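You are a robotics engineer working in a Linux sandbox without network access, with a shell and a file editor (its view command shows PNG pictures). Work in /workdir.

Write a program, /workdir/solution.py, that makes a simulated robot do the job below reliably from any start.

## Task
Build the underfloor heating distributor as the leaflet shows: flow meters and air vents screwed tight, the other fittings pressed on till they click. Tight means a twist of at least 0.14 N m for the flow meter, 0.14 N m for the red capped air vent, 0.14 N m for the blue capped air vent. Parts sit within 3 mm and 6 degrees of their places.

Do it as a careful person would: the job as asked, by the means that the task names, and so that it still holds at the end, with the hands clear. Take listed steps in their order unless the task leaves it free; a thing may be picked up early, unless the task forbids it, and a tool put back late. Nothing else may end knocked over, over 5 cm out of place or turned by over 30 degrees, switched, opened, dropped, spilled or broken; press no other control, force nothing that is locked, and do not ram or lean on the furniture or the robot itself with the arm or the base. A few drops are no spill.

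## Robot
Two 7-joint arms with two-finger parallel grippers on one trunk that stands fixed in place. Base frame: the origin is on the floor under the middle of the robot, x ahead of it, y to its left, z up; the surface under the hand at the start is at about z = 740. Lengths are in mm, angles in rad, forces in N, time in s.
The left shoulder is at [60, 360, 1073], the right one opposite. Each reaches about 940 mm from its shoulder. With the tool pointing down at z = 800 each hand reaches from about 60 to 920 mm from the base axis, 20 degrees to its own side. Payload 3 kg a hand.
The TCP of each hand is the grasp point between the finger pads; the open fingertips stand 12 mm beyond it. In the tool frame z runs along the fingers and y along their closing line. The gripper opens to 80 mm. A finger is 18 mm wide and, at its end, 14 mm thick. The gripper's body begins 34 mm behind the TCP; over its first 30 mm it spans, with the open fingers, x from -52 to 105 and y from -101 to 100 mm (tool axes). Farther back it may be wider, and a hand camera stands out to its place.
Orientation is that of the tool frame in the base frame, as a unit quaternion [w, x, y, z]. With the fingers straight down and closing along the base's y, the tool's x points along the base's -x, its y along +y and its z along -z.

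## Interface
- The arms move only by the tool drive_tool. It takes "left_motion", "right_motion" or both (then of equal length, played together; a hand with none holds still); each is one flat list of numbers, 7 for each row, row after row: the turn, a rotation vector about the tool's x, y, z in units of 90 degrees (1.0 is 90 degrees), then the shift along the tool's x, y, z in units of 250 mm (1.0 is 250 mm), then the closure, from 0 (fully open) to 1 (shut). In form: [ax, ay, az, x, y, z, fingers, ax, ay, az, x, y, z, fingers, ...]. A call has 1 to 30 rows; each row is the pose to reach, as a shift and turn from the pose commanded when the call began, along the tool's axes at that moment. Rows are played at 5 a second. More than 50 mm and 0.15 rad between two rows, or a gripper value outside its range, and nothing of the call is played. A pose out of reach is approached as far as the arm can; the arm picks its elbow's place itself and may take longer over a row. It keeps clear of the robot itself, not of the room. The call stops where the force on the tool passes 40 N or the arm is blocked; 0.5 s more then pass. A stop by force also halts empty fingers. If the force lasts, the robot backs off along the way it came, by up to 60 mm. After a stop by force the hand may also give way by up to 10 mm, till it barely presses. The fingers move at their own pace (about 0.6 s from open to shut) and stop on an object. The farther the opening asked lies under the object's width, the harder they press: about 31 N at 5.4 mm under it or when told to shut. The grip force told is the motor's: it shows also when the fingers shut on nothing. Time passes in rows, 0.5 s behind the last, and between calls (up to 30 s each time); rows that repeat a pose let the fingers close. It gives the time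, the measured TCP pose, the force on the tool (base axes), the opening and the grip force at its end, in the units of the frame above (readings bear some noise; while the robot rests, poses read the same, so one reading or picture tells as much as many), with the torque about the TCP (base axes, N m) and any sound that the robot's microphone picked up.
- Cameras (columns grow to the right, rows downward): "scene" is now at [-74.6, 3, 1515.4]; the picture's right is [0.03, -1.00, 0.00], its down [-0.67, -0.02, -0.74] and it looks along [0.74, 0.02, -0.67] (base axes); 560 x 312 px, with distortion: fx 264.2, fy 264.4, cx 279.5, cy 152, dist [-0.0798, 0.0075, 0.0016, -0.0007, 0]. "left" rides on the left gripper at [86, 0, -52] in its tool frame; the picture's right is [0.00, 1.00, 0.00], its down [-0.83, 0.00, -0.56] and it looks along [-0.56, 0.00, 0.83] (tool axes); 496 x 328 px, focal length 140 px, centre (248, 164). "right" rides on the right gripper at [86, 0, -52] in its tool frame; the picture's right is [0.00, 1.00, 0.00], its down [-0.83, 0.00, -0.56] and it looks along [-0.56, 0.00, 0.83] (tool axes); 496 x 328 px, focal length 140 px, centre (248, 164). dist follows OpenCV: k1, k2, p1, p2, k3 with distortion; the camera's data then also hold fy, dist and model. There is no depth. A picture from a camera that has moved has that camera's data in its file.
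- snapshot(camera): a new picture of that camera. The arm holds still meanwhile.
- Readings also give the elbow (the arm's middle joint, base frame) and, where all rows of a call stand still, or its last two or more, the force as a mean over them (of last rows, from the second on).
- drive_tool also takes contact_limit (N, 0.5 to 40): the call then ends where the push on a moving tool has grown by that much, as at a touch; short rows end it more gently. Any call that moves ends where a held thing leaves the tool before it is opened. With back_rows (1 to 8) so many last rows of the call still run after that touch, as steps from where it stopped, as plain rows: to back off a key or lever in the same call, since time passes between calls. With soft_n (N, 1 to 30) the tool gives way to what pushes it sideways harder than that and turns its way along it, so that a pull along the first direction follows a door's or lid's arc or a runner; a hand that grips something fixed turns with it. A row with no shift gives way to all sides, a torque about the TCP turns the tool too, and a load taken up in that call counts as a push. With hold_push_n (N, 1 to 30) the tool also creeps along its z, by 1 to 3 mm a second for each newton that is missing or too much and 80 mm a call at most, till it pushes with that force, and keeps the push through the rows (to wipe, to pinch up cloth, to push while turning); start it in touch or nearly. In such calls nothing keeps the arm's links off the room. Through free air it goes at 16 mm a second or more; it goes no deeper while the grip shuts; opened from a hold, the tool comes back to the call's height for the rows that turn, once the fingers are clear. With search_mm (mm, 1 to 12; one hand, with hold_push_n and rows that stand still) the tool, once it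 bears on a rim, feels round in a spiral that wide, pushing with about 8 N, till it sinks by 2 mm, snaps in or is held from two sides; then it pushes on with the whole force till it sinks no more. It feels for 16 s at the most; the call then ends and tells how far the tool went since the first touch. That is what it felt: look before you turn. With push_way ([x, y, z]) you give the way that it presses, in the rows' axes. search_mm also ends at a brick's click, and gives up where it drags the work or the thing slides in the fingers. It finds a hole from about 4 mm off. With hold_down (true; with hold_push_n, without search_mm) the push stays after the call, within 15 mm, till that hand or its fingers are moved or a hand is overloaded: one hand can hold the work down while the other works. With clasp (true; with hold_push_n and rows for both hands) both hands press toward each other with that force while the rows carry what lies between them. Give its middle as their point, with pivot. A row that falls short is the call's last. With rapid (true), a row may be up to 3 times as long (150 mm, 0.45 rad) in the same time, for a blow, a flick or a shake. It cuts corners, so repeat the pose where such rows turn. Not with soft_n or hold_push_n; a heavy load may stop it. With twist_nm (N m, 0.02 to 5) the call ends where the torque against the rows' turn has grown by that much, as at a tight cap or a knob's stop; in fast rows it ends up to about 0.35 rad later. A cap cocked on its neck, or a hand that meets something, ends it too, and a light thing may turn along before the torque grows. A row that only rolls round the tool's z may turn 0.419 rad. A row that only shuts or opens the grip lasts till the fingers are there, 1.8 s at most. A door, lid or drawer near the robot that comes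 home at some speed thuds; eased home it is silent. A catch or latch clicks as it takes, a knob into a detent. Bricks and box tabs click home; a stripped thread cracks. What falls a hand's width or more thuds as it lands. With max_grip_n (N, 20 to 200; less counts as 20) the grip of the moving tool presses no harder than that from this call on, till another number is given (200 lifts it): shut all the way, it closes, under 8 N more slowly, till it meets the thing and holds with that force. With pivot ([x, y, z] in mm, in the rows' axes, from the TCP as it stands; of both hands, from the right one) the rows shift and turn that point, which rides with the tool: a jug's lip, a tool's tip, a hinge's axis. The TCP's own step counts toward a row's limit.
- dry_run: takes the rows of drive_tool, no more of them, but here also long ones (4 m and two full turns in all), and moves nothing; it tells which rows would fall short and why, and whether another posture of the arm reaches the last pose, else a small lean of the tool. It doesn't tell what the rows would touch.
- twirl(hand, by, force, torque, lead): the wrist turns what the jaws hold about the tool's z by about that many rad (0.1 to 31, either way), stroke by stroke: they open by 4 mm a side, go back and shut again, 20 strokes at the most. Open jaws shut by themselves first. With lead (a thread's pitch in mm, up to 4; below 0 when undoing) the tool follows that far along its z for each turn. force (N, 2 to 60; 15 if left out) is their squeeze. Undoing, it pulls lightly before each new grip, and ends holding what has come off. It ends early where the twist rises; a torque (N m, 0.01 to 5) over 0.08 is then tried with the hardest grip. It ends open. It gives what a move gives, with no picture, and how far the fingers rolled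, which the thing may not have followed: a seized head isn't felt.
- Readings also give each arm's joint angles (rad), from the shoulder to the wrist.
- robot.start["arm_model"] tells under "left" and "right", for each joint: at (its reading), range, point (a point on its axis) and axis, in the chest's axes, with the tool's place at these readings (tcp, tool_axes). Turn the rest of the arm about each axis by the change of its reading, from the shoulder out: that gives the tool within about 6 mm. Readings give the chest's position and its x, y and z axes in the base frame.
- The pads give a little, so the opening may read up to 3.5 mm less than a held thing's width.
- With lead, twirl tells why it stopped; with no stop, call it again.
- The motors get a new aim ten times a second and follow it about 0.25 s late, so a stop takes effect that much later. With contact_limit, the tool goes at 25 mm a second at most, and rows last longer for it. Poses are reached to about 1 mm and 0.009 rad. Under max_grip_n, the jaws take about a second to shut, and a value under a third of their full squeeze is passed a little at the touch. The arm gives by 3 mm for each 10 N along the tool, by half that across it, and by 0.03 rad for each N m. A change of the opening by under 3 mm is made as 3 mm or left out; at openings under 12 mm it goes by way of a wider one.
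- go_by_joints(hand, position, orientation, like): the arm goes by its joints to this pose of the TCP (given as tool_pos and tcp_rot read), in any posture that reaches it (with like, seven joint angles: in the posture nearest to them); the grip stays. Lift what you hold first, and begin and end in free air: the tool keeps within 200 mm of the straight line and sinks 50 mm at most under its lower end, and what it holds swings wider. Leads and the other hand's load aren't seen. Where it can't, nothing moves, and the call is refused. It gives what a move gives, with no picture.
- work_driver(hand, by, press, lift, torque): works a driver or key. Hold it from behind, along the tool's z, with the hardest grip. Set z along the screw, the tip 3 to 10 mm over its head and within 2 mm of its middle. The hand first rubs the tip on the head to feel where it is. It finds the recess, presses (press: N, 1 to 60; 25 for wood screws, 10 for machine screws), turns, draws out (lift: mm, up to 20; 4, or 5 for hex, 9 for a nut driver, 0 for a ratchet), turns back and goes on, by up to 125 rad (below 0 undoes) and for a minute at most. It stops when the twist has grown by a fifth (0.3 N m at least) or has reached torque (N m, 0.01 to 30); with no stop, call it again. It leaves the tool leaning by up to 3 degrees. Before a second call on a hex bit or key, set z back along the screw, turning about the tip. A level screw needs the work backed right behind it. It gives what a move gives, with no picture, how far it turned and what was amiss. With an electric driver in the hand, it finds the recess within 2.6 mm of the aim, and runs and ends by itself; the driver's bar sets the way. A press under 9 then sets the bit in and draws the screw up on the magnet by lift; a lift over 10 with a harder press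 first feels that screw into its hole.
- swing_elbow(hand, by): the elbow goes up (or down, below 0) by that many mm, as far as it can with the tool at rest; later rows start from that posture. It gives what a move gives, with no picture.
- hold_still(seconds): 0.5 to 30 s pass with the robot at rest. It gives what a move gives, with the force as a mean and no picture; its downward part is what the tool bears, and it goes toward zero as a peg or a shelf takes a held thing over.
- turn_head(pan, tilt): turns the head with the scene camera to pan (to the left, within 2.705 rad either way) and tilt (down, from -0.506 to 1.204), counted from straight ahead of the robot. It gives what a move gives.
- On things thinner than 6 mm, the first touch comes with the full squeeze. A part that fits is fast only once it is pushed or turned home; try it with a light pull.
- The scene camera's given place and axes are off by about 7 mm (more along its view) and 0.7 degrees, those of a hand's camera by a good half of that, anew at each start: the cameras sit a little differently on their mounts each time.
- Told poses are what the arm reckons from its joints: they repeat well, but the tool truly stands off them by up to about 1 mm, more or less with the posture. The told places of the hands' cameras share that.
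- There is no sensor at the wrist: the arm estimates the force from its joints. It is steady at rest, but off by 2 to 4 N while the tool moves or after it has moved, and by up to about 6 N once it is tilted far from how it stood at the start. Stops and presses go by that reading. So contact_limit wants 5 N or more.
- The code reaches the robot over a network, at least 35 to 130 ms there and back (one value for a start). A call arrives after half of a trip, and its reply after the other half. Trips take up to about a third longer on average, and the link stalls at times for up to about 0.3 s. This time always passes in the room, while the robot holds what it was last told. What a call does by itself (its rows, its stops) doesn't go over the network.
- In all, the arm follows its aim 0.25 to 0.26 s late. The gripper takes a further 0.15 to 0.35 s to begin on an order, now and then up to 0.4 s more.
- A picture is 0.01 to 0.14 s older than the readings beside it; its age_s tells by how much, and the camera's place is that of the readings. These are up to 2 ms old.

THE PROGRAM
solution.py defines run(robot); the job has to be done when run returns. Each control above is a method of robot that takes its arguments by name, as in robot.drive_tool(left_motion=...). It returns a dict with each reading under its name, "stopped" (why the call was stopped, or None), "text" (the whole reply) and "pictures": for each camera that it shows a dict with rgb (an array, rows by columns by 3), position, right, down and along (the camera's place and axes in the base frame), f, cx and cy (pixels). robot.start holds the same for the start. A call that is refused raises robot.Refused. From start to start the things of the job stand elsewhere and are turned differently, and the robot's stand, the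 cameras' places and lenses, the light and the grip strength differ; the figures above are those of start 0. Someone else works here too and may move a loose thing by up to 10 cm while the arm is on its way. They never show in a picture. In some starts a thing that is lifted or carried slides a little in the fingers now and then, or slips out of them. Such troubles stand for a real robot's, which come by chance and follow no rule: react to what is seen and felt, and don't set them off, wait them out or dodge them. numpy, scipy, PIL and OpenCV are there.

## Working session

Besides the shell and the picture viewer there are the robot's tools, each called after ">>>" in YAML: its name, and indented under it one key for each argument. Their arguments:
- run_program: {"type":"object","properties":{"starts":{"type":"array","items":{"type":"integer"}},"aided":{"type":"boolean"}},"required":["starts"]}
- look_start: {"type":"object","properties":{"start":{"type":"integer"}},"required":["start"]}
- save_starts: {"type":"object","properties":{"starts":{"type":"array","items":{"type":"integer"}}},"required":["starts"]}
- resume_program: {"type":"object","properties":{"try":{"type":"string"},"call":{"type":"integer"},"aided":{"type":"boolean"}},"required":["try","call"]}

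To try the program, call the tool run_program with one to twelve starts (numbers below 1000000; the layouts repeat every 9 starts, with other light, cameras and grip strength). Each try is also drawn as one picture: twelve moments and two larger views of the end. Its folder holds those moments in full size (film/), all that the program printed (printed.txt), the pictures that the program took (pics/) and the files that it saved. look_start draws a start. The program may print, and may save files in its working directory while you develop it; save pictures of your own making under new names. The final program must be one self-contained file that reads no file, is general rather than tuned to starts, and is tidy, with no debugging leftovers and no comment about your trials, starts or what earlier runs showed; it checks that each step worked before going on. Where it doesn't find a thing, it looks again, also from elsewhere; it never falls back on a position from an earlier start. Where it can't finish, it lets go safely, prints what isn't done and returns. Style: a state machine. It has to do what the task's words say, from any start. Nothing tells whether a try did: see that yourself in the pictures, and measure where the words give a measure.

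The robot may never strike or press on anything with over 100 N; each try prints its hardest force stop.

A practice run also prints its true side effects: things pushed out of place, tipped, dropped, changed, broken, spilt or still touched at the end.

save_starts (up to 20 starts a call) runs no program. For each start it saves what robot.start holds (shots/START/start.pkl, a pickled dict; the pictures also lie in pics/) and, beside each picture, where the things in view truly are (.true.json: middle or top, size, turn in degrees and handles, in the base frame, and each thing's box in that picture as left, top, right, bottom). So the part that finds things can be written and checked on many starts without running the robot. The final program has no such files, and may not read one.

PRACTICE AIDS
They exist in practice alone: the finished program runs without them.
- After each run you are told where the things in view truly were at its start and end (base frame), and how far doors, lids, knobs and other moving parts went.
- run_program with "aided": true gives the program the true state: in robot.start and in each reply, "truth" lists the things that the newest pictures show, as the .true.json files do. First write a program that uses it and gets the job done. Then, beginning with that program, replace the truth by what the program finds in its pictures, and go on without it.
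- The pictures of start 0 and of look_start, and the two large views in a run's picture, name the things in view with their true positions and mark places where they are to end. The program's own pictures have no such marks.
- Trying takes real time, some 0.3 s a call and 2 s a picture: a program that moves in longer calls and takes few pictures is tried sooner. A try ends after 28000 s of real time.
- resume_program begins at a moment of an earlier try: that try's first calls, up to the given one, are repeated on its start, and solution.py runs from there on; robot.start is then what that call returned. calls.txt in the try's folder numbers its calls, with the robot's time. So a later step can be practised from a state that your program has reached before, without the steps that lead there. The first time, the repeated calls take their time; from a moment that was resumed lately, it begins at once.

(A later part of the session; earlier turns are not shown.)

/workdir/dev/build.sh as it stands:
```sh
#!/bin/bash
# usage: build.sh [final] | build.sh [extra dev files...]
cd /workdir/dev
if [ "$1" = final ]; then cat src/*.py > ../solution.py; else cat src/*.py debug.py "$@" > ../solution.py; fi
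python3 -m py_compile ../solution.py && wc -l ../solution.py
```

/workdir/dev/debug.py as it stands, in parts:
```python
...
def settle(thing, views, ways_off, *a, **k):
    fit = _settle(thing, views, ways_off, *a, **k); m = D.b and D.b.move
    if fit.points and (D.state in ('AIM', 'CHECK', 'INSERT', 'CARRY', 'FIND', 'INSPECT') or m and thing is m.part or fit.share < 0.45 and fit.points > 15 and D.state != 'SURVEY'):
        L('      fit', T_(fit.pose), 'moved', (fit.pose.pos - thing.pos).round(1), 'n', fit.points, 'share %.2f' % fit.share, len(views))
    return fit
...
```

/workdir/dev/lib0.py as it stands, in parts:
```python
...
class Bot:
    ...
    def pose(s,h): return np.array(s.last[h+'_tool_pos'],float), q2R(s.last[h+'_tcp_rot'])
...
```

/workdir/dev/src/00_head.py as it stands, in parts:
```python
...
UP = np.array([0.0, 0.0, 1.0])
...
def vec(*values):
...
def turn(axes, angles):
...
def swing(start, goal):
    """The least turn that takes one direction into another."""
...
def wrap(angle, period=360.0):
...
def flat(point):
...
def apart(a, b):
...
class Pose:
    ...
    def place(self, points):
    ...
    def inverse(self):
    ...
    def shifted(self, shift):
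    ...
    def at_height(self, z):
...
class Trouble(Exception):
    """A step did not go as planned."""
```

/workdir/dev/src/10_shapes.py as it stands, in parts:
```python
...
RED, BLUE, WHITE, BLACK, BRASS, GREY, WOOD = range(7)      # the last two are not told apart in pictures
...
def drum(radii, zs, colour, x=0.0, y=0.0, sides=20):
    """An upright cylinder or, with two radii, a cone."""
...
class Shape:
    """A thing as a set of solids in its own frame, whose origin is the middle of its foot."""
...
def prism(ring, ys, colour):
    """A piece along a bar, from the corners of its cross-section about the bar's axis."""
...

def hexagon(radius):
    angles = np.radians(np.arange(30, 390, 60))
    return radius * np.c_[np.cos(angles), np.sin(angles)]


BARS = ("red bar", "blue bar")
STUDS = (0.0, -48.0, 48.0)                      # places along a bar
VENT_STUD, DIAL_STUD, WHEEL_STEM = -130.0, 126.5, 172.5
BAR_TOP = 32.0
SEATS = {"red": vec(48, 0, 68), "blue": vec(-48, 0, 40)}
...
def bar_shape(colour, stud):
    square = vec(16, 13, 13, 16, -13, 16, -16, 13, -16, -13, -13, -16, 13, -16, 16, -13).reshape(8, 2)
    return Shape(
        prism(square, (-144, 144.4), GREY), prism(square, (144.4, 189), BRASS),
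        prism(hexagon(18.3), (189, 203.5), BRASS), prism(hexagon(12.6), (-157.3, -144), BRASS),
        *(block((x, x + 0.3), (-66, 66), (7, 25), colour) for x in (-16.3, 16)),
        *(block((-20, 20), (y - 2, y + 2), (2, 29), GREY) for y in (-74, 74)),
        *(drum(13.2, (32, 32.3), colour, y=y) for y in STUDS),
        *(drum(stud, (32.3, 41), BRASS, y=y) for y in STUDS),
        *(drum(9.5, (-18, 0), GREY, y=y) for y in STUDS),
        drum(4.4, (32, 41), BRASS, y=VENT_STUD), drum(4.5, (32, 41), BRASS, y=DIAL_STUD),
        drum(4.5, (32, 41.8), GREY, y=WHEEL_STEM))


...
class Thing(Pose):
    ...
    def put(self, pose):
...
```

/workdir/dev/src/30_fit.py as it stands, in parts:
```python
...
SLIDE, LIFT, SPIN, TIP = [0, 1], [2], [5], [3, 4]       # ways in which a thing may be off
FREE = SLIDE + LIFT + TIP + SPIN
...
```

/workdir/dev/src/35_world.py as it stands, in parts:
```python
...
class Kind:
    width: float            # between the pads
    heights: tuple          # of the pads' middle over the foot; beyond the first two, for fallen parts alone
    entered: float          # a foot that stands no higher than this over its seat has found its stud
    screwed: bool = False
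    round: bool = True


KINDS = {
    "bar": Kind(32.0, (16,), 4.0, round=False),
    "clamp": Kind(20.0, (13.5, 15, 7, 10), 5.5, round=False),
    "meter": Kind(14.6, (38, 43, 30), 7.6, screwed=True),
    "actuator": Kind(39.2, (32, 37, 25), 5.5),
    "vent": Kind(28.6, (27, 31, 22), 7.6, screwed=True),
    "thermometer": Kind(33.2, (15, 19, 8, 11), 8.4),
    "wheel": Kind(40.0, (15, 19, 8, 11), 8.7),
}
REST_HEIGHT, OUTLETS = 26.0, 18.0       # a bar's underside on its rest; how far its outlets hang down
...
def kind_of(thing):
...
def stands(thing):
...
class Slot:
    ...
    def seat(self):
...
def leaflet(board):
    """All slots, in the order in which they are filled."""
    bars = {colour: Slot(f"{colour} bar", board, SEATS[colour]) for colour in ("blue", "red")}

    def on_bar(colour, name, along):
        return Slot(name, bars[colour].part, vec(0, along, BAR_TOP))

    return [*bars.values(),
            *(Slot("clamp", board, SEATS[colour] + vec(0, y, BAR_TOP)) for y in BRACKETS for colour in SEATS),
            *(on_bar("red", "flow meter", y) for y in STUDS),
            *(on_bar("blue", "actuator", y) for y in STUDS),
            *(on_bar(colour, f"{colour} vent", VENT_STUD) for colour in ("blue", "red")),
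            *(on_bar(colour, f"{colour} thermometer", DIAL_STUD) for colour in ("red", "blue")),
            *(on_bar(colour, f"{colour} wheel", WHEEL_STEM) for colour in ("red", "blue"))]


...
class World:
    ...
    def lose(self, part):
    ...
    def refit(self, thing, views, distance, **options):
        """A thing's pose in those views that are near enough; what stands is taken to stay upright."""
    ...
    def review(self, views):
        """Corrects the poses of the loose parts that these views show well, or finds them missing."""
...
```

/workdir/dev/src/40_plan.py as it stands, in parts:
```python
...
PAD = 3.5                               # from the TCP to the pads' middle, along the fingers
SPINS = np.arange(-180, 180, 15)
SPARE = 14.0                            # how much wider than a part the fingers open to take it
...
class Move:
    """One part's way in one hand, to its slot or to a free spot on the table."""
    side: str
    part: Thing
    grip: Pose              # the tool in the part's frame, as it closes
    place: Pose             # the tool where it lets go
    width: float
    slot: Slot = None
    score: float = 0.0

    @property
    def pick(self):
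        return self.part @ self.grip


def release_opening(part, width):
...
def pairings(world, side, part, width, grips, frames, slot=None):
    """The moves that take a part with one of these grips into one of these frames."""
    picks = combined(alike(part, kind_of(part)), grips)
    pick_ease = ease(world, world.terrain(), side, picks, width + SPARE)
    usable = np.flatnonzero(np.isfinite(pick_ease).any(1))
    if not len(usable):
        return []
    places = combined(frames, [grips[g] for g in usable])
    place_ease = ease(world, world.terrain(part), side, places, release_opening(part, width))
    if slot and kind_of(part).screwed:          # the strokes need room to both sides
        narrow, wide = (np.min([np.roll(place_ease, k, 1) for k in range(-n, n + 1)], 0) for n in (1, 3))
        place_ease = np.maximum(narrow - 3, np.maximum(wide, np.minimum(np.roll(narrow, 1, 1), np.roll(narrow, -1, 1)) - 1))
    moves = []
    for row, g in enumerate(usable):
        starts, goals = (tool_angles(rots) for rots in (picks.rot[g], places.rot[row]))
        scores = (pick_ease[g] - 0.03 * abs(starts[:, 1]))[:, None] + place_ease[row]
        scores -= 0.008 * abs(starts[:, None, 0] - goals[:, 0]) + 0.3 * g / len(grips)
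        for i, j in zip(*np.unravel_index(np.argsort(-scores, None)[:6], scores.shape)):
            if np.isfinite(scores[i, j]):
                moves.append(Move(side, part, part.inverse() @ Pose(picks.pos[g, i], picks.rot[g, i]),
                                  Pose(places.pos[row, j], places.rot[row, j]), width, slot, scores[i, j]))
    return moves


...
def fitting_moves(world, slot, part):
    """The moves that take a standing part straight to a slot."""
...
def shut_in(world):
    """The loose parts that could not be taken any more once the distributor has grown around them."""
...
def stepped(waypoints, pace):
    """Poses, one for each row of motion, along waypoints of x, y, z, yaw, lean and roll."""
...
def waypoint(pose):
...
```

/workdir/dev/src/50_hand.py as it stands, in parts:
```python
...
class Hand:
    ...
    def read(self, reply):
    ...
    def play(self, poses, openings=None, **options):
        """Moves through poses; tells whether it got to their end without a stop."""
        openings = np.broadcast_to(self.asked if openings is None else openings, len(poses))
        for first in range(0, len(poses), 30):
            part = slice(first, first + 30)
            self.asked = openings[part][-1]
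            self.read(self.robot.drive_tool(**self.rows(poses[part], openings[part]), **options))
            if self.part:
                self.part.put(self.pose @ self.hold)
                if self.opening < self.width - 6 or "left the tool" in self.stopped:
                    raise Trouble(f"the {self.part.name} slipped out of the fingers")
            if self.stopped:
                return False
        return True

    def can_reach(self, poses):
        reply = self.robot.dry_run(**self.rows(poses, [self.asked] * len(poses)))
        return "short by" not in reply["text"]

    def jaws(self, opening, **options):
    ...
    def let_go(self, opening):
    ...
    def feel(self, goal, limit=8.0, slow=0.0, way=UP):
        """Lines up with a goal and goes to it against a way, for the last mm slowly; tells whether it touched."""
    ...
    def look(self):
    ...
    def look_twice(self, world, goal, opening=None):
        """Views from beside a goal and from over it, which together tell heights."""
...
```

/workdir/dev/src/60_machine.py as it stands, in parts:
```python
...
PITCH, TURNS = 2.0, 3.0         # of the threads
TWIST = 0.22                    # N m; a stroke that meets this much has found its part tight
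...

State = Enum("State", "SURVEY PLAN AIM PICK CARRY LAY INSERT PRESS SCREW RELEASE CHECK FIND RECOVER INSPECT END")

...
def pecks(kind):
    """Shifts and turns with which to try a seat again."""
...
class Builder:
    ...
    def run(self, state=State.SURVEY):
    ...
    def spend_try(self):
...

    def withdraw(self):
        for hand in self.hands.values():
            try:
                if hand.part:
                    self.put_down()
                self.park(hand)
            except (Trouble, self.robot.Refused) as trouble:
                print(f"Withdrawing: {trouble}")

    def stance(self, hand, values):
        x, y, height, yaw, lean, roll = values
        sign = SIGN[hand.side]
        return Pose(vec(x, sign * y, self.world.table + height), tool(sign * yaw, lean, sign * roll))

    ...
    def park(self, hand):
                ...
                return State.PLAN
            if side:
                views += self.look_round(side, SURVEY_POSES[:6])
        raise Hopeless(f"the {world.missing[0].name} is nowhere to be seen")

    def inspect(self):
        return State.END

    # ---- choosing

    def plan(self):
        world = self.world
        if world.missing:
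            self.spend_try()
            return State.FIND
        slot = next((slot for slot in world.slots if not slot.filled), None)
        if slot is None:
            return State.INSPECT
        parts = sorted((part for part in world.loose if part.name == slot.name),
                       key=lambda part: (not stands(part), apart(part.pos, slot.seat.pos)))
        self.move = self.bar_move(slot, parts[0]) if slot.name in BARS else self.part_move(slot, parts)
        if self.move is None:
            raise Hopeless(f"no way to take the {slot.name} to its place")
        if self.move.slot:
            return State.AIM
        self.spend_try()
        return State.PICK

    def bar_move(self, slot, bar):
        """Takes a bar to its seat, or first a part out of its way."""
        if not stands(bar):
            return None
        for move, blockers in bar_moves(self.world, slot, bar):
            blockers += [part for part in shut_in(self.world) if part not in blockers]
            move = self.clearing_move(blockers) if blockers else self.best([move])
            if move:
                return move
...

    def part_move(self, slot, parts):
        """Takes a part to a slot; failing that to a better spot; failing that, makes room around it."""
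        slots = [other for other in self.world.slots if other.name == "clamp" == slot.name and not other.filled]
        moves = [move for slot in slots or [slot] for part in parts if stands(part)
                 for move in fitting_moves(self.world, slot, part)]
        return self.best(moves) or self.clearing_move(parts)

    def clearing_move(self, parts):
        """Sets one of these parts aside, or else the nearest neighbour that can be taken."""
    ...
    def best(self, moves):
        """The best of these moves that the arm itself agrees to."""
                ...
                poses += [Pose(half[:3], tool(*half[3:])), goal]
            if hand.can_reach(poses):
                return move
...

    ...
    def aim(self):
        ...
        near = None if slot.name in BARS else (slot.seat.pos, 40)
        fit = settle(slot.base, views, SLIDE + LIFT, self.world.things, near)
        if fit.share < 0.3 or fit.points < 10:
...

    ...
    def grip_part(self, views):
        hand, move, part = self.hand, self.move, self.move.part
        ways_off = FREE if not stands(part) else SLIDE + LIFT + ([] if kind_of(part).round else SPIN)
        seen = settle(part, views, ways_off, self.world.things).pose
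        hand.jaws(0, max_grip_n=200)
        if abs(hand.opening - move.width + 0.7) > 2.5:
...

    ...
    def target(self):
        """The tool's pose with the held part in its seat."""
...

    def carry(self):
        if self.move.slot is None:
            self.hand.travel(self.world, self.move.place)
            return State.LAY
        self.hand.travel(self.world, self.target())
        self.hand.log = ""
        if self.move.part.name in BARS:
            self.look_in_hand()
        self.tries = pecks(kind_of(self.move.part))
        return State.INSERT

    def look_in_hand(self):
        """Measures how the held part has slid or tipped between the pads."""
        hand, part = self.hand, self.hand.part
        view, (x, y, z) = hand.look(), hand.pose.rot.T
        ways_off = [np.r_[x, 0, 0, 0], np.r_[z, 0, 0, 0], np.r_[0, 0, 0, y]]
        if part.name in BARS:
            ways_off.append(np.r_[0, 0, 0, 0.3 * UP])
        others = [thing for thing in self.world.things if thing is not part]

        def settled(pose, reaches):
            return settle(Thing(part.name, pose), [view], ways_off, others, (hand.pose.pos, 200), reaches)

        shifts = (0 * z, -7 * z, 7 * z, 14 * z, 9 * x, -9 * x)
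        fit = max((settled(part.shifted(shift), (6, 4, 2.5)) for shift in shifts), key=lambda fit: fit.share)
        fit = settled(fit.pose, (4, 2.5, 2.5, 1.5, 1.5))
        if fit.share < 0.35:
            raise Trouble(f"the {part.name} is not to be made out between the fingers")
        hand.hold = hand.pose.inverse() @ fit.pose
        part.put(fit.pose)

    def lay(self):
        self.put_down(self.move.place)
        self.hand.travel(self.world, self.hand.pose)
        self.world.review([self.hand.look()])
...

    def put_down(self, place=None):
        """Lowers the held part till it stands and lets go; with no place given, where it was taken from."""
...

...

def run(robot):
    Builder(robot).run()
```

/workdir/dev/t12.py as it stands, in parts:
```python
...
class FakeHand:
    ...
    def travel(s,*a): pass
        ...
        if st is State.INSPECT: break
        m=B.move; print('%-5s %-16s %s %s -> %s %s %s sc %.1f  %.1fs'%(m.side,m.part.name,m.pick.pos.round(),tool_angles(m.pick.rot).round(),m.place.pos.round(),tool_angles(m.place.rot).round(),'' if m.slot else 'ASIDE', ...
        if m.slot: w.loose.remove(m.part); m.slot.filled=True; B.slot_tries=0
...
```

```bash
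cd /workdir/dev/src; cp -r /workdir/dev/src /workdir/dev/src_026; python3 - <<'EOF'
import re
def sub(fn, a, b):
    s = open(fn).read(); assert s.count(a) == 1, (fn, a, s.count(a)); open(fn, 'w').write(s.replace(a, b))

# ---- shapes
sub('10_shapes.py', '''def hexagon(radius):
    angles = np.radians(np.arange(30, 390, 60))
    return radius * np.c_[np.cos(angles), np.sin(angles)]
''', '''def hexagon(radius):
    angles = np.radians(np.arange(30, 390, 60))
    return radius * np.c_[np.cos(angles), np.sin(angles)]


def bevelled(half, low, high, bevel=3.5):
    side = vec(half - bevel, low, half, low + bevel, half, high - bevel, half - bevel, high).reshape(4, 2)
    return np.vstack([side, side[::-1] * [-1, 1]])
''')
sub('10_shapes.py', "-130.0, 126.5, 172.5", "-130.0, 126.0, 172.0")
sub('10_shapes.py', '''    square = vec(16, 13, 13, 16, -13, 16, -16, 13, -16, -13, -13, -16, 13, -16, 16, -13).reshape(8, 2)
    return Shape(
        prism(square, (-144, 144.4), GREY), prism(square, (144.4, 189), BRASS),
        prism(hexagon(18.3), (189, 203.5), BRASS), prism(hexagon(12.6), (-157.3, -144), BRASS),
''', '''    return Shape(
        prism(bevelled(16, -16, 16), (-148, 147.5), GREY), prism(bevelled(15, -16.5, 14.5), (148.5, 189.5), BRASS),
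        prism(hexagon(15.9), (189.5, 204), BRASS), prism(hexagon(10.8), (-157.3, -148), BRASS),
''')
sub('10_shapes.py', '''        drum(4.4, (32, 41), BRASS, y=VENT_STUD), drum(4.5, (32, 41), BRASS, y=DIAL_STUD),
        drum(4.5, (32, 41.8), GREY, y=WHEEL_STEM))''', '''        drum(4.3, (32, 40.3), BRASS, y=VENT_STUD), drum(4.5, (32, 39.7), BRASS, y=DIAL_STUD),
        drum(4, (30.5, 41.3), GREY, y=WHEEL_STEM))''')

# ---- kinds
sub('35_world.py', '(38, 43, 30), 7.6', '(38, 43, 30), 7.3')
sub('35_world.py', '(27, 31, 22), 7.6', '(27, 31, 22), 6.3')
sub('35_world.py', '(15, 19, 8, 11), 8.4', '(15, 19, 8, 11), 8.0')
sub('35_world.py', '(15, 19, 8, 11), 8.7', '(15, 19, 8, 11), 6.0')
sub('35_world.py', '''    round: bool = True

''', '''    round: bool = True
    rim: float = 10.0       # how high the foot stands where it has missed

''')
sub('35_world.py', '(16,), 4.0, round=False)', '(16,), 4.0, round=False, rim=BAR_TOP)')

# ---- planner
sub('40_plan.py', 'SPINS = np.arange(-180, 180, 15)', 'SPIN_STEP = 15\nSPINS = np.arange(-180, 180, SPIN_STEP)')
sub('40_plan.py', '''    score: float = 0.0

''', '''    score: float = 0.0
    stroke: tuple = (0, 0)  # where a stroke of screwing begins and ends, as spins from the place

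''')
sub('40_plan.py', '''    if slot and kind_of(part).screwed:          # the strokes need room to both sides
        narrow, wide = (np.min([np.roll(place_ease, k, 1) for k in range(-n, n + 1)], 0) for n in (1, 3))
        place_ease = np.maximum(narrow - 3, np.maximum(wide, np.minimum(np.roll(narrow, 1, 1), np.roll(narrow, -1, 1)) - 1))
''', '''    back = ahead = np.zeros(place_ease.shape)
    if slot and kind_of(part).screwed:          # the strokes need room to both sides
        back, ahead = (np.cumprod([np.roll(place_ease, way * k, 1) > 0.5 for k in range(1, 5)], 0).sum(0)
                       for way in (-1, 1))
        place_ease = np.where((ahead >= 2) & (back + ahead >= 3), place_ease + 0.6 * (back + ahead - 8), -np.inf)
''')
sub('40_plan.py', '''                                  Pose(places.pos[row, j], places.rot[row, j]), width, slot, scores[i, j]))''',
'''                                  Pose(places.pos[row, j], places.rot[row, j]), width, slot, scores[i, j],
                                  (SPIN_STEP * back[row, j], -SPIN_STEP * ahead[row, j])))''')

# ---- machine
s = open('60_machine.py').read()
def cut(a, b, new):
    global s
    i = s.index(a); j = s.index(b, i); s = s[:i] + new + s[j:]
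s = s.replace('RELEASE CHECK FIND RECOVER INSPECT END', 'RELEASE CHECK REGRIP FIND RECOVER END')
cut('    def inspect(self):', '    # ---- choosing', '')
cut('    def withdraw(self):', '    def stance(', '''    def withdraw(self):
        for hand in self.hands.values():
            try:
                if hand.part:
                    self.free_hand()
                self.park(hand)
            except (Trouble, self.robot.Refused) as trouble:
                print(f"Withdrawing: {trouble}")

''')
cut('        if slot is None:\n            return State.INSPECT', '        if self.move is None:', '''        if slot is None:
            return State.END
        parts = sorted((part for part in world.loose if part.name == slot.name),
                       key=lambda part: (not stands(part), apart(part.pos, slot.seat.pos)))
        urgent = [part for part in world.loose if not stands(part) and part.name not in BARS]
        urgent += [part for part in shut_in(world) if part.name != slot.name]
        self.move = self.clearing_move(urgent) if urgent else None
        self.move = self.move or (self.bar_move(slot, parts[0]) if slot.name in BARS else self.part_move(slot, parts))
''')
s = s.replace('''            blockers += [part for part in shut_in(self.world) if part not in blockers]
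''', '')
cut('        slots = [other for other in self.world.slots if other.name == "clamp"', '        return self.best(moves) or', '''        slots = [other for other in self.world.slots if not other.filled and other.name == slot.name
                 and abs(other.offset.pos[1]) == abs(slot.offset.pos[1])]
        moves = [move for slot in slots for part in parts if stands(part)
                 for move in fitting_moves(self.world, slot, part)]
''')
s = s.replace('''            if hand.can_reach(poses):''', '''            poses += [move.place.turned(turn("z", spin), move.slot.seat.pos) for spin in move.stroke if spin]
            if hand.can_reach(poses):''')
s = s.replace('fit = settle(slot.base, views, SLIDE + LIFT, self.world.things, near)', 'fit = settle(slot.base, views, SLIDE, self.world.things, near)')
s = s.replace('''        ways_off = FREE if not stands(part) else SLIDE + LIFT + ([] if kind_of(part).round else SPIN)
        seen = settle(part, views, ways_off, self.world.things).pose
''', '''        seen = self.world.refit(part, views, 200).pose
''')
cut('    def carry(self):', '    def lay(self):', '''    def carry(self):
        if self.move.slot is None:
            self.hand.travel(self.world, self.move.place)
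            return State.LAY
        self.hand.travel(self.world, self.target())
        self.look_in_hand()
        self.tries = pecks(kind_of(self.move.part))
        return State.INSERT

    def look_in_hand(self):
        """Measures how the held part has slid or tipped between the pads; tells whether it has."""
        hand, part = self.hand, self.hand.part
        view, (x, y, z) = hand.look(), hand.pose.rot.T
        ways_off = [np.r_[x, 0, 0, 0], np.r_[z, 0, 0, 0], np.r_[0, 0, 0, y]]
        if part.name in BARS:
            ways_off.append(np.r_[0, 0, 0, 0.3 * UP])
        others = [thing for thing in self.world.things if thing is not part]

        def settled(pose, reaches):
            return settle(Thing(part.name, pose), [view], ways_off, others, (hand.pose.pos, 200), reaches)

        shifts = (0 * z, -7 * z, 7 * z, 14 * z, 9 * x, -9 * x)
        fit = max((settled(part.shifted(shift), (6, 4, 2.5)) for shift in shifts), key=lambda fit: fit.share)
        fit = settled(fit.pose, (4, 2.5, 2.5, 1.5, 1.5))
        if fit.share < 0.35:
            raise Trouble(f"the {part.name} is not to be made out between the fingers")
        change = part.inverse() @ fit.pose
        slid = np.linalg.norm(change.pos) > 4 or change.tilt > 3.5
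        if slid or part.name in BARS:       # for a small part the grip itself is the finer measure
            hand.hold = hand.pose.inverse() @ fit.pose
            part.put(fit.pose)
        return slid

''')
cut('    def put_down(self, place=None):', 'def run(robot):', '''    def put_down(self, place):
        """Lowers the held part till it stands, and lets go."""
        hand, part = self.hand, self.hand.part
        hand.feel(place.shifted(-1.5 * UP), slow=8)
        hand.let_go(hand.width + SPARE)
        if part.tilt < 25:
            height = self.world.table + (REST_HEIGHT if part.name in BARS else 0)
            part.put(part.turned(swing(part.rot[:, 2], UP), part.pos).at_height(height))

    # ---- fitting

    def rise(self):
        """How high the held part's foot stands over its seat."""
        return self.hand.pose.pos[2] - self.target().pos[2]

    def lift_off(self):
        """Raises the held part off its seat, so gently that nothing is torn out; tells whether it came free."""
        hand, start, part = self.hand, self.hand.pose, self.move.part
        way = kind_of(part).rim + 3 - self.rise()
        if way <= 0 or apart(part.pos, self.seat.pos) > 10:
            return True
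        line = [waypoint(start), waypoint(start.shifted(way * UP))]
        if part.name in BARS:
            return hand.play(stepped(line, 5))
        return hand.play(stepped(line, 1.2), contact_limit=8) or hand.pose.pos[2] > start.pos[2] + 2.5

    def insert(self):
        """Lowers the part onto its seat; where it stands on a rim, the next try is a little to the side."""
        hand, part, kind = self.hand, self.move.part, kind_of(self.move.part)
        if not self.lift_off():
            return State.SCREW if kind.screwed else State.RELEASE
        if not self.tries:
            raise Trouble(f"the {part.name} does not go into its place")
        shift, yaw = self.tries.pop(0)
        goal = self.target().turned(turn("z", yaw), self.seat.pos).shifted(shift)
        hand.log = ""
        touched = hand.feel(goal.shifted(-6 * UP), slow=kind.rim + 10)
        if "snap" in hand.log or touched and -3 < self.rise() < kind.entered:
            return State.RELEASE if part.name in BARS else State.SCREW if kind.screwed else State.PRESS
        if not 0 < self.rise() < kind.rim + 2 and self.lift_off() and self.look_in_hand():
            self.spend_try()
            self.tries = pecks(kind)
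        return State.INSERT

    def press(self):
        hand = self.hand
        for force in (28, 36):
            if "snap" not in hand.log:
                hand.feel(hand.pose.shifted(-26 * UP), force, slow=26)
        return State.RELEASE if "snap" in hand.log else State.INSERT

    def screw(self):
        """Turns the part stroke by stroke, till three strokes in a row end at the twist of a tight one."""
        hand, part, (first, last) = self.hand, self.move.part, self.move.stroke
        wide, axis, entry = release_opening(part, hand.width), part.pos, hand.pose
        depth = np.clip(self.rise(), 0, PITCH * TURNS)

        def arc(start, angle, sink=0.0):
            return [start.turned(turn("z", share * angle), axis).shifted(-share * sink * UP)
                    for share in np.linspace(0, 1, int(abs(angle) / 7) + 2)[1:]]

        turned, stalls, spin = 0.0, 0, 0.0
        while True:
            start, sink = hand.pose, (1.2 if turned < 60 else 0) + PITCH * (spin - last) / 360
            due = turned + spin - last > (TURNS - 0.1) * 360
            stalls = 0 if hand.play(arc(start, last - spin, sink), twist_nm=TWIST if due else 2 * TWIST) else stalls + 1
            reached = spin + wrap(hand.pose.yaw - start.yaw)
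            turned += max(spin - reached, 10)
            if stalls == 3 or turned > (TURNS + 2) * 360:
                return State.RELEASE
            level = entry.shifted(-min(PITCH * turned / 360, depth) * UP)
            back = arc(level.turned(turn("z", reached), axis), first - reached)
            hand.part = None
            hand.play([hand.pose] + back, wide)
            hand.play(back[-1:] * 3, [wide, 0, 0], max_grip_n=200)
            hand.part, spin = part, first

    def release(self):
        hand, part = self.hand, self.move.part
        hand.let_go(hand.width + 18 if part.name in BARS else release_opening(part, hand.width))
        part.put(Pose(self.seat.pos, part.rot if part.name == "clamp" else self.seat.rot))
        hand.travel(self.world, hand.pose)
        return State.CHECK

    def check(self):
        """Looks whether the part sits where it should; in doubt, also from elsewhere."""
        world, hand, slot, part = self.world, self.hand, self.move.slot, self.move.part
        ways_off = LIFT + ([1] if part.name in BARS else [])
        fit = settle(part, [hand.look()], ways_off, world.things)
        if fit.share < 0.35 or abs(fit.pose.pos[2] - part.pos[2]) > 2:
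            views = hand.look_twice(world, self.move.place)
            fit = max((settle(Thing(part.name, part.shifted(rise * UP)), views, ways_off, world.fixtures)
                       for rise in (0, 5, kind_of(part).rim)), key=lambda fit: fit.share)
        if fit.share < 0.3:
            world.lose(part)
            raise Trouble(f"the {part.name} is not in its place")
        if fit.pose.pos[2] > self.seat.pos[2] + 3:
            print(f"The {part.name} stands too high.")
            self.spend_try()
            part.put(fit.pose)
            return State.REGRIP
        world.loose.remove(part)
        slot.part.put(slot.seat.shifted(flat(fit.pose.pos - self.seat.pos)))
        slot.filled, self.slot_tries = True, 0
        return State.PLAN

    def regrip(self):
        """Takes hold again of a part that stands on its seat without being home."""
        hand, part = self.hand, self.move.part
        hand.feel(self.target().shifted(part.pos - self.seat.pos))
        hand.jaws(0, max_grip_n=200)
        hand.part, self.tries = part, pecks(kind_of(part))
        return State.INSERT

    # ---- setbacks

    def free_hand(self):
        """Puts the held part back where it was taken from, unless it is gone or fast on its seat."""
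        hand = self.hand
        if hand.lost_hold():
            self.world.lose(hand.part)
            hand.let_go(hand.width + SPARE)
        elif self.move.slot and not self.lift_off():
            return self.release()
        else:
            hand.travel(self.world, self.taken)
            self.put_down(self.taken)
        return None

    def recover(self):
        """Frees the working hand and looks what has changed."""
        world, hand = self.world, self.hand
        if world.board is None:
            return State.SURVEY
        if hand.part and self.free_hand():
            return State.CHECK
        hand.travel(world, hand.pose)
        if not world.missing:
            world.review([hand.look()])
        return State.PLAN


''')
open('60_machine.py', 'w').write(s)
sub('50_hand.py', '''                if self.opening < self.width - 6 or "left the tool" in self.stopped:
''', '''                if self.lost_hold():
''')
sub('50_hand.py', '''    def can_reach(self, poses):''', '''    def lost_hold(self):
        return self.opening < self.width - 6 or "left the tool" in self.stopped

    def can_reach(self, poses):''')
EOF
cd ..; sed -i 's/State.INSPECT/State.END/' t12.py; sed -i "s/'FIND', 'INSPECT')/'FIND', 'REGRIP')/" debug.py
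sed -i "s/'' if m.slot else 'ASIDE',m.score/m.stroke if m.slot else 'ASIDE',m.score/" t12.py
./build.sh; (time python3 t12.py 0 1 2 3 4 > /tmp/a.txt) 2>&1 | grep real & (python3 t12.py 5 6 7 8 > /tmp/b.txt); wait; grep -h "runs\|ASIDE\|HOPE\|meter \|vent" /tmp/a.txt /tmp/b.txt | grep -v thermo| sed 's/np.int64//g' | cut -c1-150 | awk '{printf "%s\n",$0}' | sed 's/  */ /g' | head -120
```

```text
1704 ../solution.py
real	1m19.400s
/workdir/runs/020_start1 0.0
left red vent [840. 180. 770.] [-16. 20. 0.] -> [581. 126. 770.] [-15. 20. 0.] ASIDE sc 9.3 1.1s
right actuator [ 838. -314. 775.] [34. 10. 0.] -> [ 582. -145. 775.] [30. 10. 0.] ASIDE sc 9.6 0.7s
left flow meter [859. 300. 781.] [-6. 15. 0.] -> [582. 245. 781.] [ 0. 15. 0.] ASIDE sc 9.3 0.7s
left flow meter [722. 261. 785.] [-37. 25. 0.] -> [804. -24. 885.] [-30. 25. 0.] ((60), (-60)) sc 5.9 0.8s
left flow meter [582. 246. 781.] [-30. 20. -0.] -> [805. 24. 881.] [-30. 20. 0.] ((60), (-60)) sc 6.1 0.9s
left flow meter [840. 365. 785.] [-42. 30. 0.] -> [804. -72. 885.] [-45. 30. 0.] ((60), (-30)) sc 2.6 0.5s
right blue vent [ 676. -242. 770.] [54. -0. 0.] -> [ 710. -155. 842.] [60. -0. 0.] ((60), (-60)) sc 8.9 0.4s
right red vent [582. 125. 770.] [45. 5. 0.] -> [ 805. -155. 870.] [45. 5. 0.] ((60), (-60)) sc 6.2 0.4s
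right red wheel [ 769. -442. 758.] [-7. -0. 0.] -> [ 583. -175. 758.] [ 0. -0. 0.] ASIDE sc 9.9 0.3s
/workdir/runs/020_start2 14.8
right actuator [ 827. -187. 775.] [46. 20. 0.] -> [ 583. -145. 775.] [45. 20. -0.] ASIDE sc 9.3 0.8s
left flow meter [837. 140. 786.] [-63. 30. 0.] -> [583. 127. 786.] [-60. 30. 0.] ASIDE sc 8.7 0.5s
left flow meter [851. 243. 781.] [-2. 15. -0.] -> [583. 36. 781.] [ 0. 15. 0.] ASIDE sc 9.4 0.6s
right flow meter [583. 35. 781.] [15. 20. -0.] -> [806. -25. 881.] [15. 20. 0.] ((60), (-60)) sc 7.0 0.8s
left flow meter [583. 126. 786.] [-30. 20. 0.] -> [806. 24. 886.] [-30. 20. -0.] ((60), (-60)) sc 6.7 0.8s
left flow meter [849. 379. 786.] [-37. 25. -0.] -> [805. -72. 886.] [-30. 25. 0.] ((30), (-30)) sc -2.5 0.4s
right blue vent [ 650. -233. 770.] [54. -0. 0.] -> [ 711. -154. 842.] [60. -0. 0.] ((60), (-60)) sc 8.9 0.3s
left red vent [757. 199. 770.] [ 82. -25. -0.] -> [585. 156. 770.] [ 30. -25. 0.] ASIDE sc 6.4 0.3s
right red vent [584. 155. 770.] [45. 5. 0.] -> [ 807. -155. 870.] [45. 5. -0.] ((60), (-60)) sc 5.9 0.4s
right red wheel [ 773. -344. 758.] [-8. -0. 0.] -> [ 584. -174. 758.] [-15. -0. 0.] ASIDE sc 9.9 0.3s
/workdir/runs/022_start3 0.0
left red vent [821. 216. 774.] [-76. 15. 0.] -> [582. 166. 774.] [-60. 15. -0.] ASIDE sc 6.8 0.9s
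left flow meter [779. 283. 781.] [-29. -0. 0.] -> [583. 255. 781.] [-30. -0. 0.] ASIDE sc 9.9 0.6s
right actuator [ 832. -208. 775.] [38. 15. 0.] -> [ 582. -136. 775.] [45. 15. -0.] ASIDE sc 9.4 0.7s
right actuator [ 822. -140. 775.] [-1. 15. 0.] -> [582. -45. 775.] [ 0. 15. 0.] ASIDE sc 9.4 0.7s
left clamp [604. 346. 757.] [ -6. -30. -0.] -> [544. 344. 757.] [-30. -30. 0.] ASIDE sc 6.8 0.7s
left flow meter [582. 255. 781.] [-45. 15. 0.] -> [805. 75. 881.] [-45. 15. -0.] ((60), (-60)) sc 6.6 0.8s
left flow meter [859. 425. 781.] [-4. 15. 0.] -> [805. 123. 881.] [ 0. 15. -0.] ((60), (-60)) sc 6.2 0.8s
left flow meter [856. 495. 781.] [-7. 20. 0.] -> [805. 27. 881.] [ 0. 20. -0.] ((45), (-60)) sc 3.9 0.6s
right blue vent [ 692. -183. 770.] [55. -0. 0.] -> [710. -55. 842.] [60. -0. 0.] ((60), (-60)) sc 8.6 0.4s
right red vent [582. 164. 774.] [30. 15. 0.] -> [805. -56. 874.] [30. 15. 0.] ((60), (-60)) sc 6.2 0.4s
right red wheel [ 799. -303. 758.] [26. -0. 0.] -> [ 583. -165. 758.] [30. -0. 0.] ASIDE sc 9.9 0.3s
/workdir/runs/022_start4 0.0
right blue vent [ 752. -178. 770.] [67. 5. 0.] -> [ 583. -176. 770.] [60. 5. 0.] ASIDE sc 9.6 0.9s
left red vent [717. 169. 770.] [-61. -0. 0.] -> [583. 125. 770.] [-60. -0. 0.] ASIDE sc 9.9 0.6s
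left flow meter [774. 131. 781.] [-66. 5. 0.] -> [583. 35. 781.] [-60. 5. -0.] ASIDE sc 9.7 0.6s
right actuator [ 838. -258. 775.] [ 3. 10. -0.] -> [583. -85. 775.] [ 0. 10. 0.] ASIDE sc 9.5 0.8s
right flow meter [582. 34. 781.] [15. 20. 0.] -> [805. -26. 881.] [15. 20. -0.] ((60), (-60)) sc 7.0 0.8s
left flow meter [799. 228. 786.] [-60. 20. 0.] -> [805. 23. 886.] [-30. 20. 0.] ((60), (-60)) sc 6.8 0.7s
left flow meter [835. 351. 786.] [-31. 25. -0.] -> [805. -73. 886.] [-30. 25. 0.] ((30), (-30)) sc -2.2 0.6s
right blue vent [ 583. -175. 770.] [60. -0. 0.] -> [ 710. -155. 842.] [60. -0. 0.] ((60), (-60)) sc 8.6 0.5s
right red vent [583. 124. 770.] [60. 5. 0.] -> [ 806. -156. 870.] [60. 5. 0.] ((60), (-60)) sc 6.1 0.4s
right red wheel [ 787. -428. 758.] [23. -0. 0.] -> [ 583. -175. 758.] [30. -0. 0.] ASIDE sc 9.9 0.3s
/workdir/runs/022_start5 0.0
left red vent [769. 170. 770.] [-56. -0. 0.] -> [583. 125. 770.] [-60. -0. 0.] ASIDE sc 9.9 1.1s
right actuator [ 855. -296. 775.] [46. 20. 0.] -> [ 582. -236. 775.] [45. 20. -0.] ASIDE sc 9.2 0.8s
left flow meter [789. 253. 781.] [15. -0. 0.] -> [583. 215. 781.] [15. -0. 0.] ASIDE sc 9.9 0.8s
left flow meter [730. 264. 781.] [-32. -0. 0.] -> [583. 305. 781.] [-30. -0. 0.] ASIDE sc 9.9 0.9s
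right flow meter [582. 215. 781.] [15. 20. -0.] -> [805. -26. 881.] [15. 20. 0.] ((60), (-60)) sc 6.0 0.9s
left flow meter [582. 305. 786.] [-30. 20. -0.] -> [805. 23. 886.] [-30. 20. 0.] ((60), (-60)) sc 5.5 0.9s
left flow meter [842. 388. 786.] [-5. 25. 0.] -> [804. -73. 886.] [-0. 25. 0.] ((0), (-60)) sc 0.5 0.6s
right blue vent [ 702. -277. 770.] [53. -0. 0.] -> [ 710. -155. 842.] [60. -0. 0.] ((60), (-60)) sc 8.7 0.4s
right red vent [583. 125. 770.] [60. 5. 0.] -> [ 806. -156. 870.] [60. 5. 0.] ((60), (-60)) sc 6.1 0.4s
right red wheel [ 853. -420. 758.] [-4. 15. 0.] -> [ 582. -175. 758.] [ 0. 15. 0.] ASIDE sc 9.4 0.3s
/workdir/runs/022_start6 0.0
right actuator [ 845. -201. 779.] [56. 25. 0.] -> [ 582. -146. 779.] [60. 25. -0.] ASIDE sc 8.9 0.9s
right actuator [ 850. -266. 774.] [-7. 15. 0.] -> [582. -55. 774.] [ 0. 15. 0.] ASIDE sc 9.4 0.6s
left flow meter [859. 238. 780.] [-23. 20. -0.] -> [582. 185. 780.] [-30. 20. 0.] ASIDE sc 9.2 0.6s
right flow meter [582. 184. 780.] [30. 20. 0.] -> [805. -26. 880.] [30. 20. 0.] ((60), (-60)) sc 6.2 0.8s
left flow meter [768. 217. 785.] [ 2. 20. -0.] -> [805. 23. 885.] [-15. 20. 0.] ((60), (-60)) sc 7.0 0.7s
left flow meter [835. 345. 785.] [-37. 25. 0.] -> [805. -72. 885.] [-30. 25. 0.] ((30), (-30)) sc -2.2 0.5s
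right blue vent [ 686. -231. 769.] [54. -0. 0.] -> [ 710. -155. 841.] [60. -0. 0.] ((60), (-60)) sc 9.1 0.3s
right red vent [639. 106. 773.] [7. 5. 0.] -> [ 806. -155. 873.] [-0. 5. 0.] ((60), (-60)) sc 6.5 0.3s
right red wheel [ 782. -419. 757.] [30. -0. 0.] -> [ 583. -175. 757.] [30. -0. 0.] ASIDE sc 9.9 0.3s
/workdir/runs/022_start7 0.0
right actuator [ 831. -168. 780.] [71. 20. -0.] -> [ 582. -146. 780.] [60. 20. 0.] ASIDE sc 8.5 0.9s
left red vent [725. 188. 770.] [12. -0. 0.] -> [583. 155. 770.] [15. -0. 0.] ASIDE sc 9.9 0.6s
right actuator [ 843. -260. 775.] [32. 15. 0.] -> [ 582. -266. 775.] [30. 15. 0.] ASIDE sc 9.4 1.0s
left flow meter [838. 266. 781.] [-14. 10. 0.] -> [582. 65. 781.] [-15. 10. -0.] ASIDE sc 9.6 0.9s
right flow meter [582. 64. 781.] [30. 20. 0.] -> [805. -26. 881.] [30. 20. 0.] ((60), (-60)) sc 6.9 0.9s
left flow meter [784. 199. 786.] [-65. 30. 0.] -> [804. 24. 886.] [-45. 30. -0.] ((60), (-45)) sc 6.2 0.8s
left flow meter [835. 430. 786.] [ 2. 25. -0.] -> [804. -73. 886.] [ 0. 25. -0.] ((0), (-60)) sc 0.1 0.6s
right blue vent [ 662. -228. 770.] [57. -0. 0.] -> [ 710. -155. 842.] [60. -0. 0.] ((60), (-60)) sc 9.0 0.4s
right red vent [583. 154. 770.] [60. 5. 0.] -> [ 806. -156. 870.] [60. 5. 0.] ((60), (-60)) sc 5.8 0.4s
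right red wheel [ 824. -426. 758.] [-0. 5. 0.] -> [ 582. -175. 758.] [0. 5. 0.] ASIDE sc 9.7 0.3s
/workdir/runs/022_start8 0.0
right actuator [ 787. -183. 775.] [62. -0. 0.] -> [ 583. -145. 775.] [60. -0. 0.] ASIDE sc 9.9 0.9s
left flow meter [819. 162. 781.] [-44. 10. 0.] -> [583. 126. 781.] [-45. 10. 0.] ASIDE sc 9.5 0.5s
right actuator [ 815. -256. 775.] [51. 5. 0.] -> [ 583. -235. 775.] [45. 5. 0.] ASIDE sc 9.7 0.7s
left flow meter [835. 233. 781.] [-13. 10. 0.] -> [583. 36. 781.] [-15. 10. -0.] ASIDE sc 9.6 0.7s
right flow meter [582. 35. 781.] [15. 20. 0.] -> [805. -25. 881.] [15. 20. 0.] ((60), (-60)) sc 7.0 0.9s
left flow meter [582. 126. 786.] [-30. 20. 0.] -> [805. 24. 886.] [-30. 20. 0.] ((60), (-60)) sc 6.7 0.9s
left flow meter [846. 402. 786.] [-3. 25. -0.] -> [805. -73. 886.] [ 0. 25. 0.] ((0), (-60)) sc 0.3 0.5s
right blue vent [ 693. -244. 770.] [52. -0. 0.] -> [ 710. -155. 842.] [60. -0. 0.] ((60), (-60)) sc 9.0 0.3s
left red vent [734. 201. 770.] [-94. 25. 0.] -> [583. 157. 770.] [-60. 25. 0.] ASIDE sc 8.5 0.3s
right red vent [583. 155. 770.] [45. 5. -0.] -> [ 806. -155. 870.] [45. 5. -0.] ((60), (-60)) sc 5.9 0.4s
right red wheel [ 843. -333. 758.] [ 2. 10. 0.] -> [ 583. -175. 758.] [ 0. 10. 0.] ASIDE sc 9.5 0.3s
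/workdir/runs/022_start9 0.0
right blue vent [ 832. -167. 774.] [60. 25. -0.] -> [ 582. -175. 774.] [60. 25. -0.] ASIDE sc 6.9 0.8s
left red vent [764. 160. 770.] [-60. -0. 0.] -> [583. 126. 770.] [-60. -0. 0.] ASIDE sc 9.9 0.5s
right actuator [ 846. -238. 775.] [27. 15. 0.] -> [ 582. -265. 775.] [30. 15. 0.] ASIDE sc 9.4 0.7s
left flow meter [836. 234. 781.] [-10. 10. -0.] -> [582. 36. 781.] [-15. 10. -0.] ASIDE sc 9.5 0.7s
right flow meter [582. 36. 781.] [15. 20. -0.] -> [805. -25. 881.] [15. 20. 0.] ((60), (-60)) sc 7.0 0.8s
left flow meter [729. 215. 786.] [-53. 20. -0.] -> [805. 24. 886.] [-30. 20. 0.] ((60), (-60)) sc 6.9 0.7s
left flow meter [856. 338. 786.] [ 3. 25. -0.] -> [804. -72. 886.] [-0. 25. 0.] ((0), (-60)) sc 1.0 0.5s
right blue vent [ 583. -174. 770.] [60. -0. 0.] -> [ 710. -154. 842.] [60. -0. 0.] ((60), (-60)) sc 8.6 0.5s
right red vent [583. 126. 770.] [60. 5. 0.] -> [ 806. -155. 870.] [60. 5. 0.] ((60), (-60)) sc 6.1 0.4s
right red wheel [ 672. -309. 758.] [36. -0. 0.] -> [ 583. -174. 758.] [30. -0. 0.] ASIDE sc 9.9 0.3s
```

```bash
cd /workdir/dev/src; python3 - <<'EOF'
def sub(fn, a, b):
    s = open(fn).read(); assert s.count(a) == 1, (fn, a, s.count(a)); open(fn, 'w').write(s.replace(a, b))
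sub('35_world.py', '"flow meter", y) for y in STUDS', '"flow meter", y) for y in sorted(STUDS)')
sub('60_machine.py', '''        slots = [other for other in self.world.slots if not other.filled and other.name == slot.name
                 and abs(other.offset.pos[1]) == abs(slot.offset.pos[1])]
        moves = [move for slot in slots for part in parts if stands(part)''', '''        slots = [other for other in self.world.slots if other.name == "clamp" == slot.name and not other.filled]
        moves = [move for slot in slots or [slot] for part in parts if stands(part)''')
EOF
cd ..; ./build.sh; (python3 t12.py 0 1 2 3 4 > /tmp/a.txt) & (python3 t12.py 5 6 7 8 > /tmp/b.txt); wait; grep -h "runs\|HOPE\|meter " /tmp/a.txt /tmp/b.txt | grep -v "thermo\|ASIDE"| sed 's/np.int64//g' | sed 's/  */ /g' | sed 's/\[.*->//' ; grep -c ASIDE /tmp/a.txt /tmp/b.txt
```

```text
1703 ../solution.py
/workdir/runs/020_start1 0.0
right flow meter  [805. -73. 881.] [45. 15. 0.] ((60), (-60)) sc 5.6 0.8s
left flow meter  [804. -24. 885.] [-30. 25. 0.] ((45), (-60)) sc 5.3 0.6s
left flow meter  [805. 24. 881.] [-30. 20. 0.] ((60), (-60)) sc 5.8 0.5s
/workdir/runs/020_start2 0.0
right flow meter  [806. -73. 881.] [-0. 15. 0.] ((60), (-60)) sc 7.0 0.9s
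right flow meter  [806. -25. 881.] [45. 20. 0.] ((45), (-60)) sc 6.0 0.7s
left flow meter  [806. 24. 886.] [-30. 20. -0.] ((60), (-60)) sc 5.5 0.4s
/workdir/runs/022_start3 0.0
left flow meter  [805. 27. 881.] [-30. 20. 0.] ((60), (-60)) sc 6.1 0.8s
left flow meter  [805. 75. 881.] [ 0. 15. -0.] ((60), (-60)) sc 5.7 0.7s
left flow meter  [805. 123. 881.] [ 0. 20. -0.] ((60), (-60)) sc 5.5 0.6s
/workdir/runs/022_start4 0.0
right flow meter  [805. -73. 881.] [-0. 15. -0.] ((60), (-60)) sc 7.0 0.9s
left flow meter  [805. -24. 886.] [-45. 30. 0.] ((60), (-45)) sc 5.5 0.7s
left flow meter  [805. 23. 886.] [-30. 20. 0.] ((60), (-60)) sc 5.8 0.6s
/workdir/runs/022_start5 0.0
right flow meter  [805. -73. 881.] [15. 15. 0.] ((60), (-60)) sc 5.8 0.9s
left flow meter  [805. -25. 886.] [-30. 25. -0.] ((45), (-60)) sc 4.3 0.7s
left flow meter  [805. 23. 886.] [-30. 20. 0.] ((60), (-60)) sc 5.4 0.5s
/workdir/runs/022_start6 0.0
right flow meter  [805. -73. 880.] [15. 15. 0.] ((60), (-60)) sc 6.0 0.8s
left flow meter  [805. -24. 885.] [-45. 30. -0.] ((60), (-45)) sc 5.6 0.6s
left flow meter  [805. 23. 885.] [-15. 20. 0.] ((60), (-60)) sc 5.9 0.5s
/workdir/runs/022_start7 0.0
right flow meter  [805. -74. 881.] [15. 15. 0.] ((60), (-60)) sc 6.8 0.8s
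left flow meter  [804. -24. 886.] [-45. 30. -0.] ((60), (-45)) sc 5.7 0.6s
left flow meter  [805. 23. 886.] [-15. 20. -0.] ((60), (-60)) sc 5.0 0.6s
/workdir/runs/022_start8 0.0
right flow meter  [806. -73. 881.] [15. 15. -0.] ((60), (-60)) sc 7.0 1.0s
right flow meter  [806. -25. 881.] [45. 20. 0.] ((45), (-60)) sc 6.0 0.8s
left flow meter  [805. 24. 886.] [-15. 20. 0.] ((60), (-60)) sc 5.3 0.5s
/workdir/runs/022_start9 0.0
right flow meter  [805. -73. 881.] [15. 15. 0.] ((60), (-60)) sc 7.0 0.8s
left flow meter  [805. -24. 881.] [-30. 25. 0.] ((45), (-60)) sc 5.7 0.6s
left flow meter  [805. 24. 886.] [-15. 20. 0.] ((60), (-60)) sc 5.9 0.6s
/tmp/a.txt:25
/tmp/b.txt:21
```

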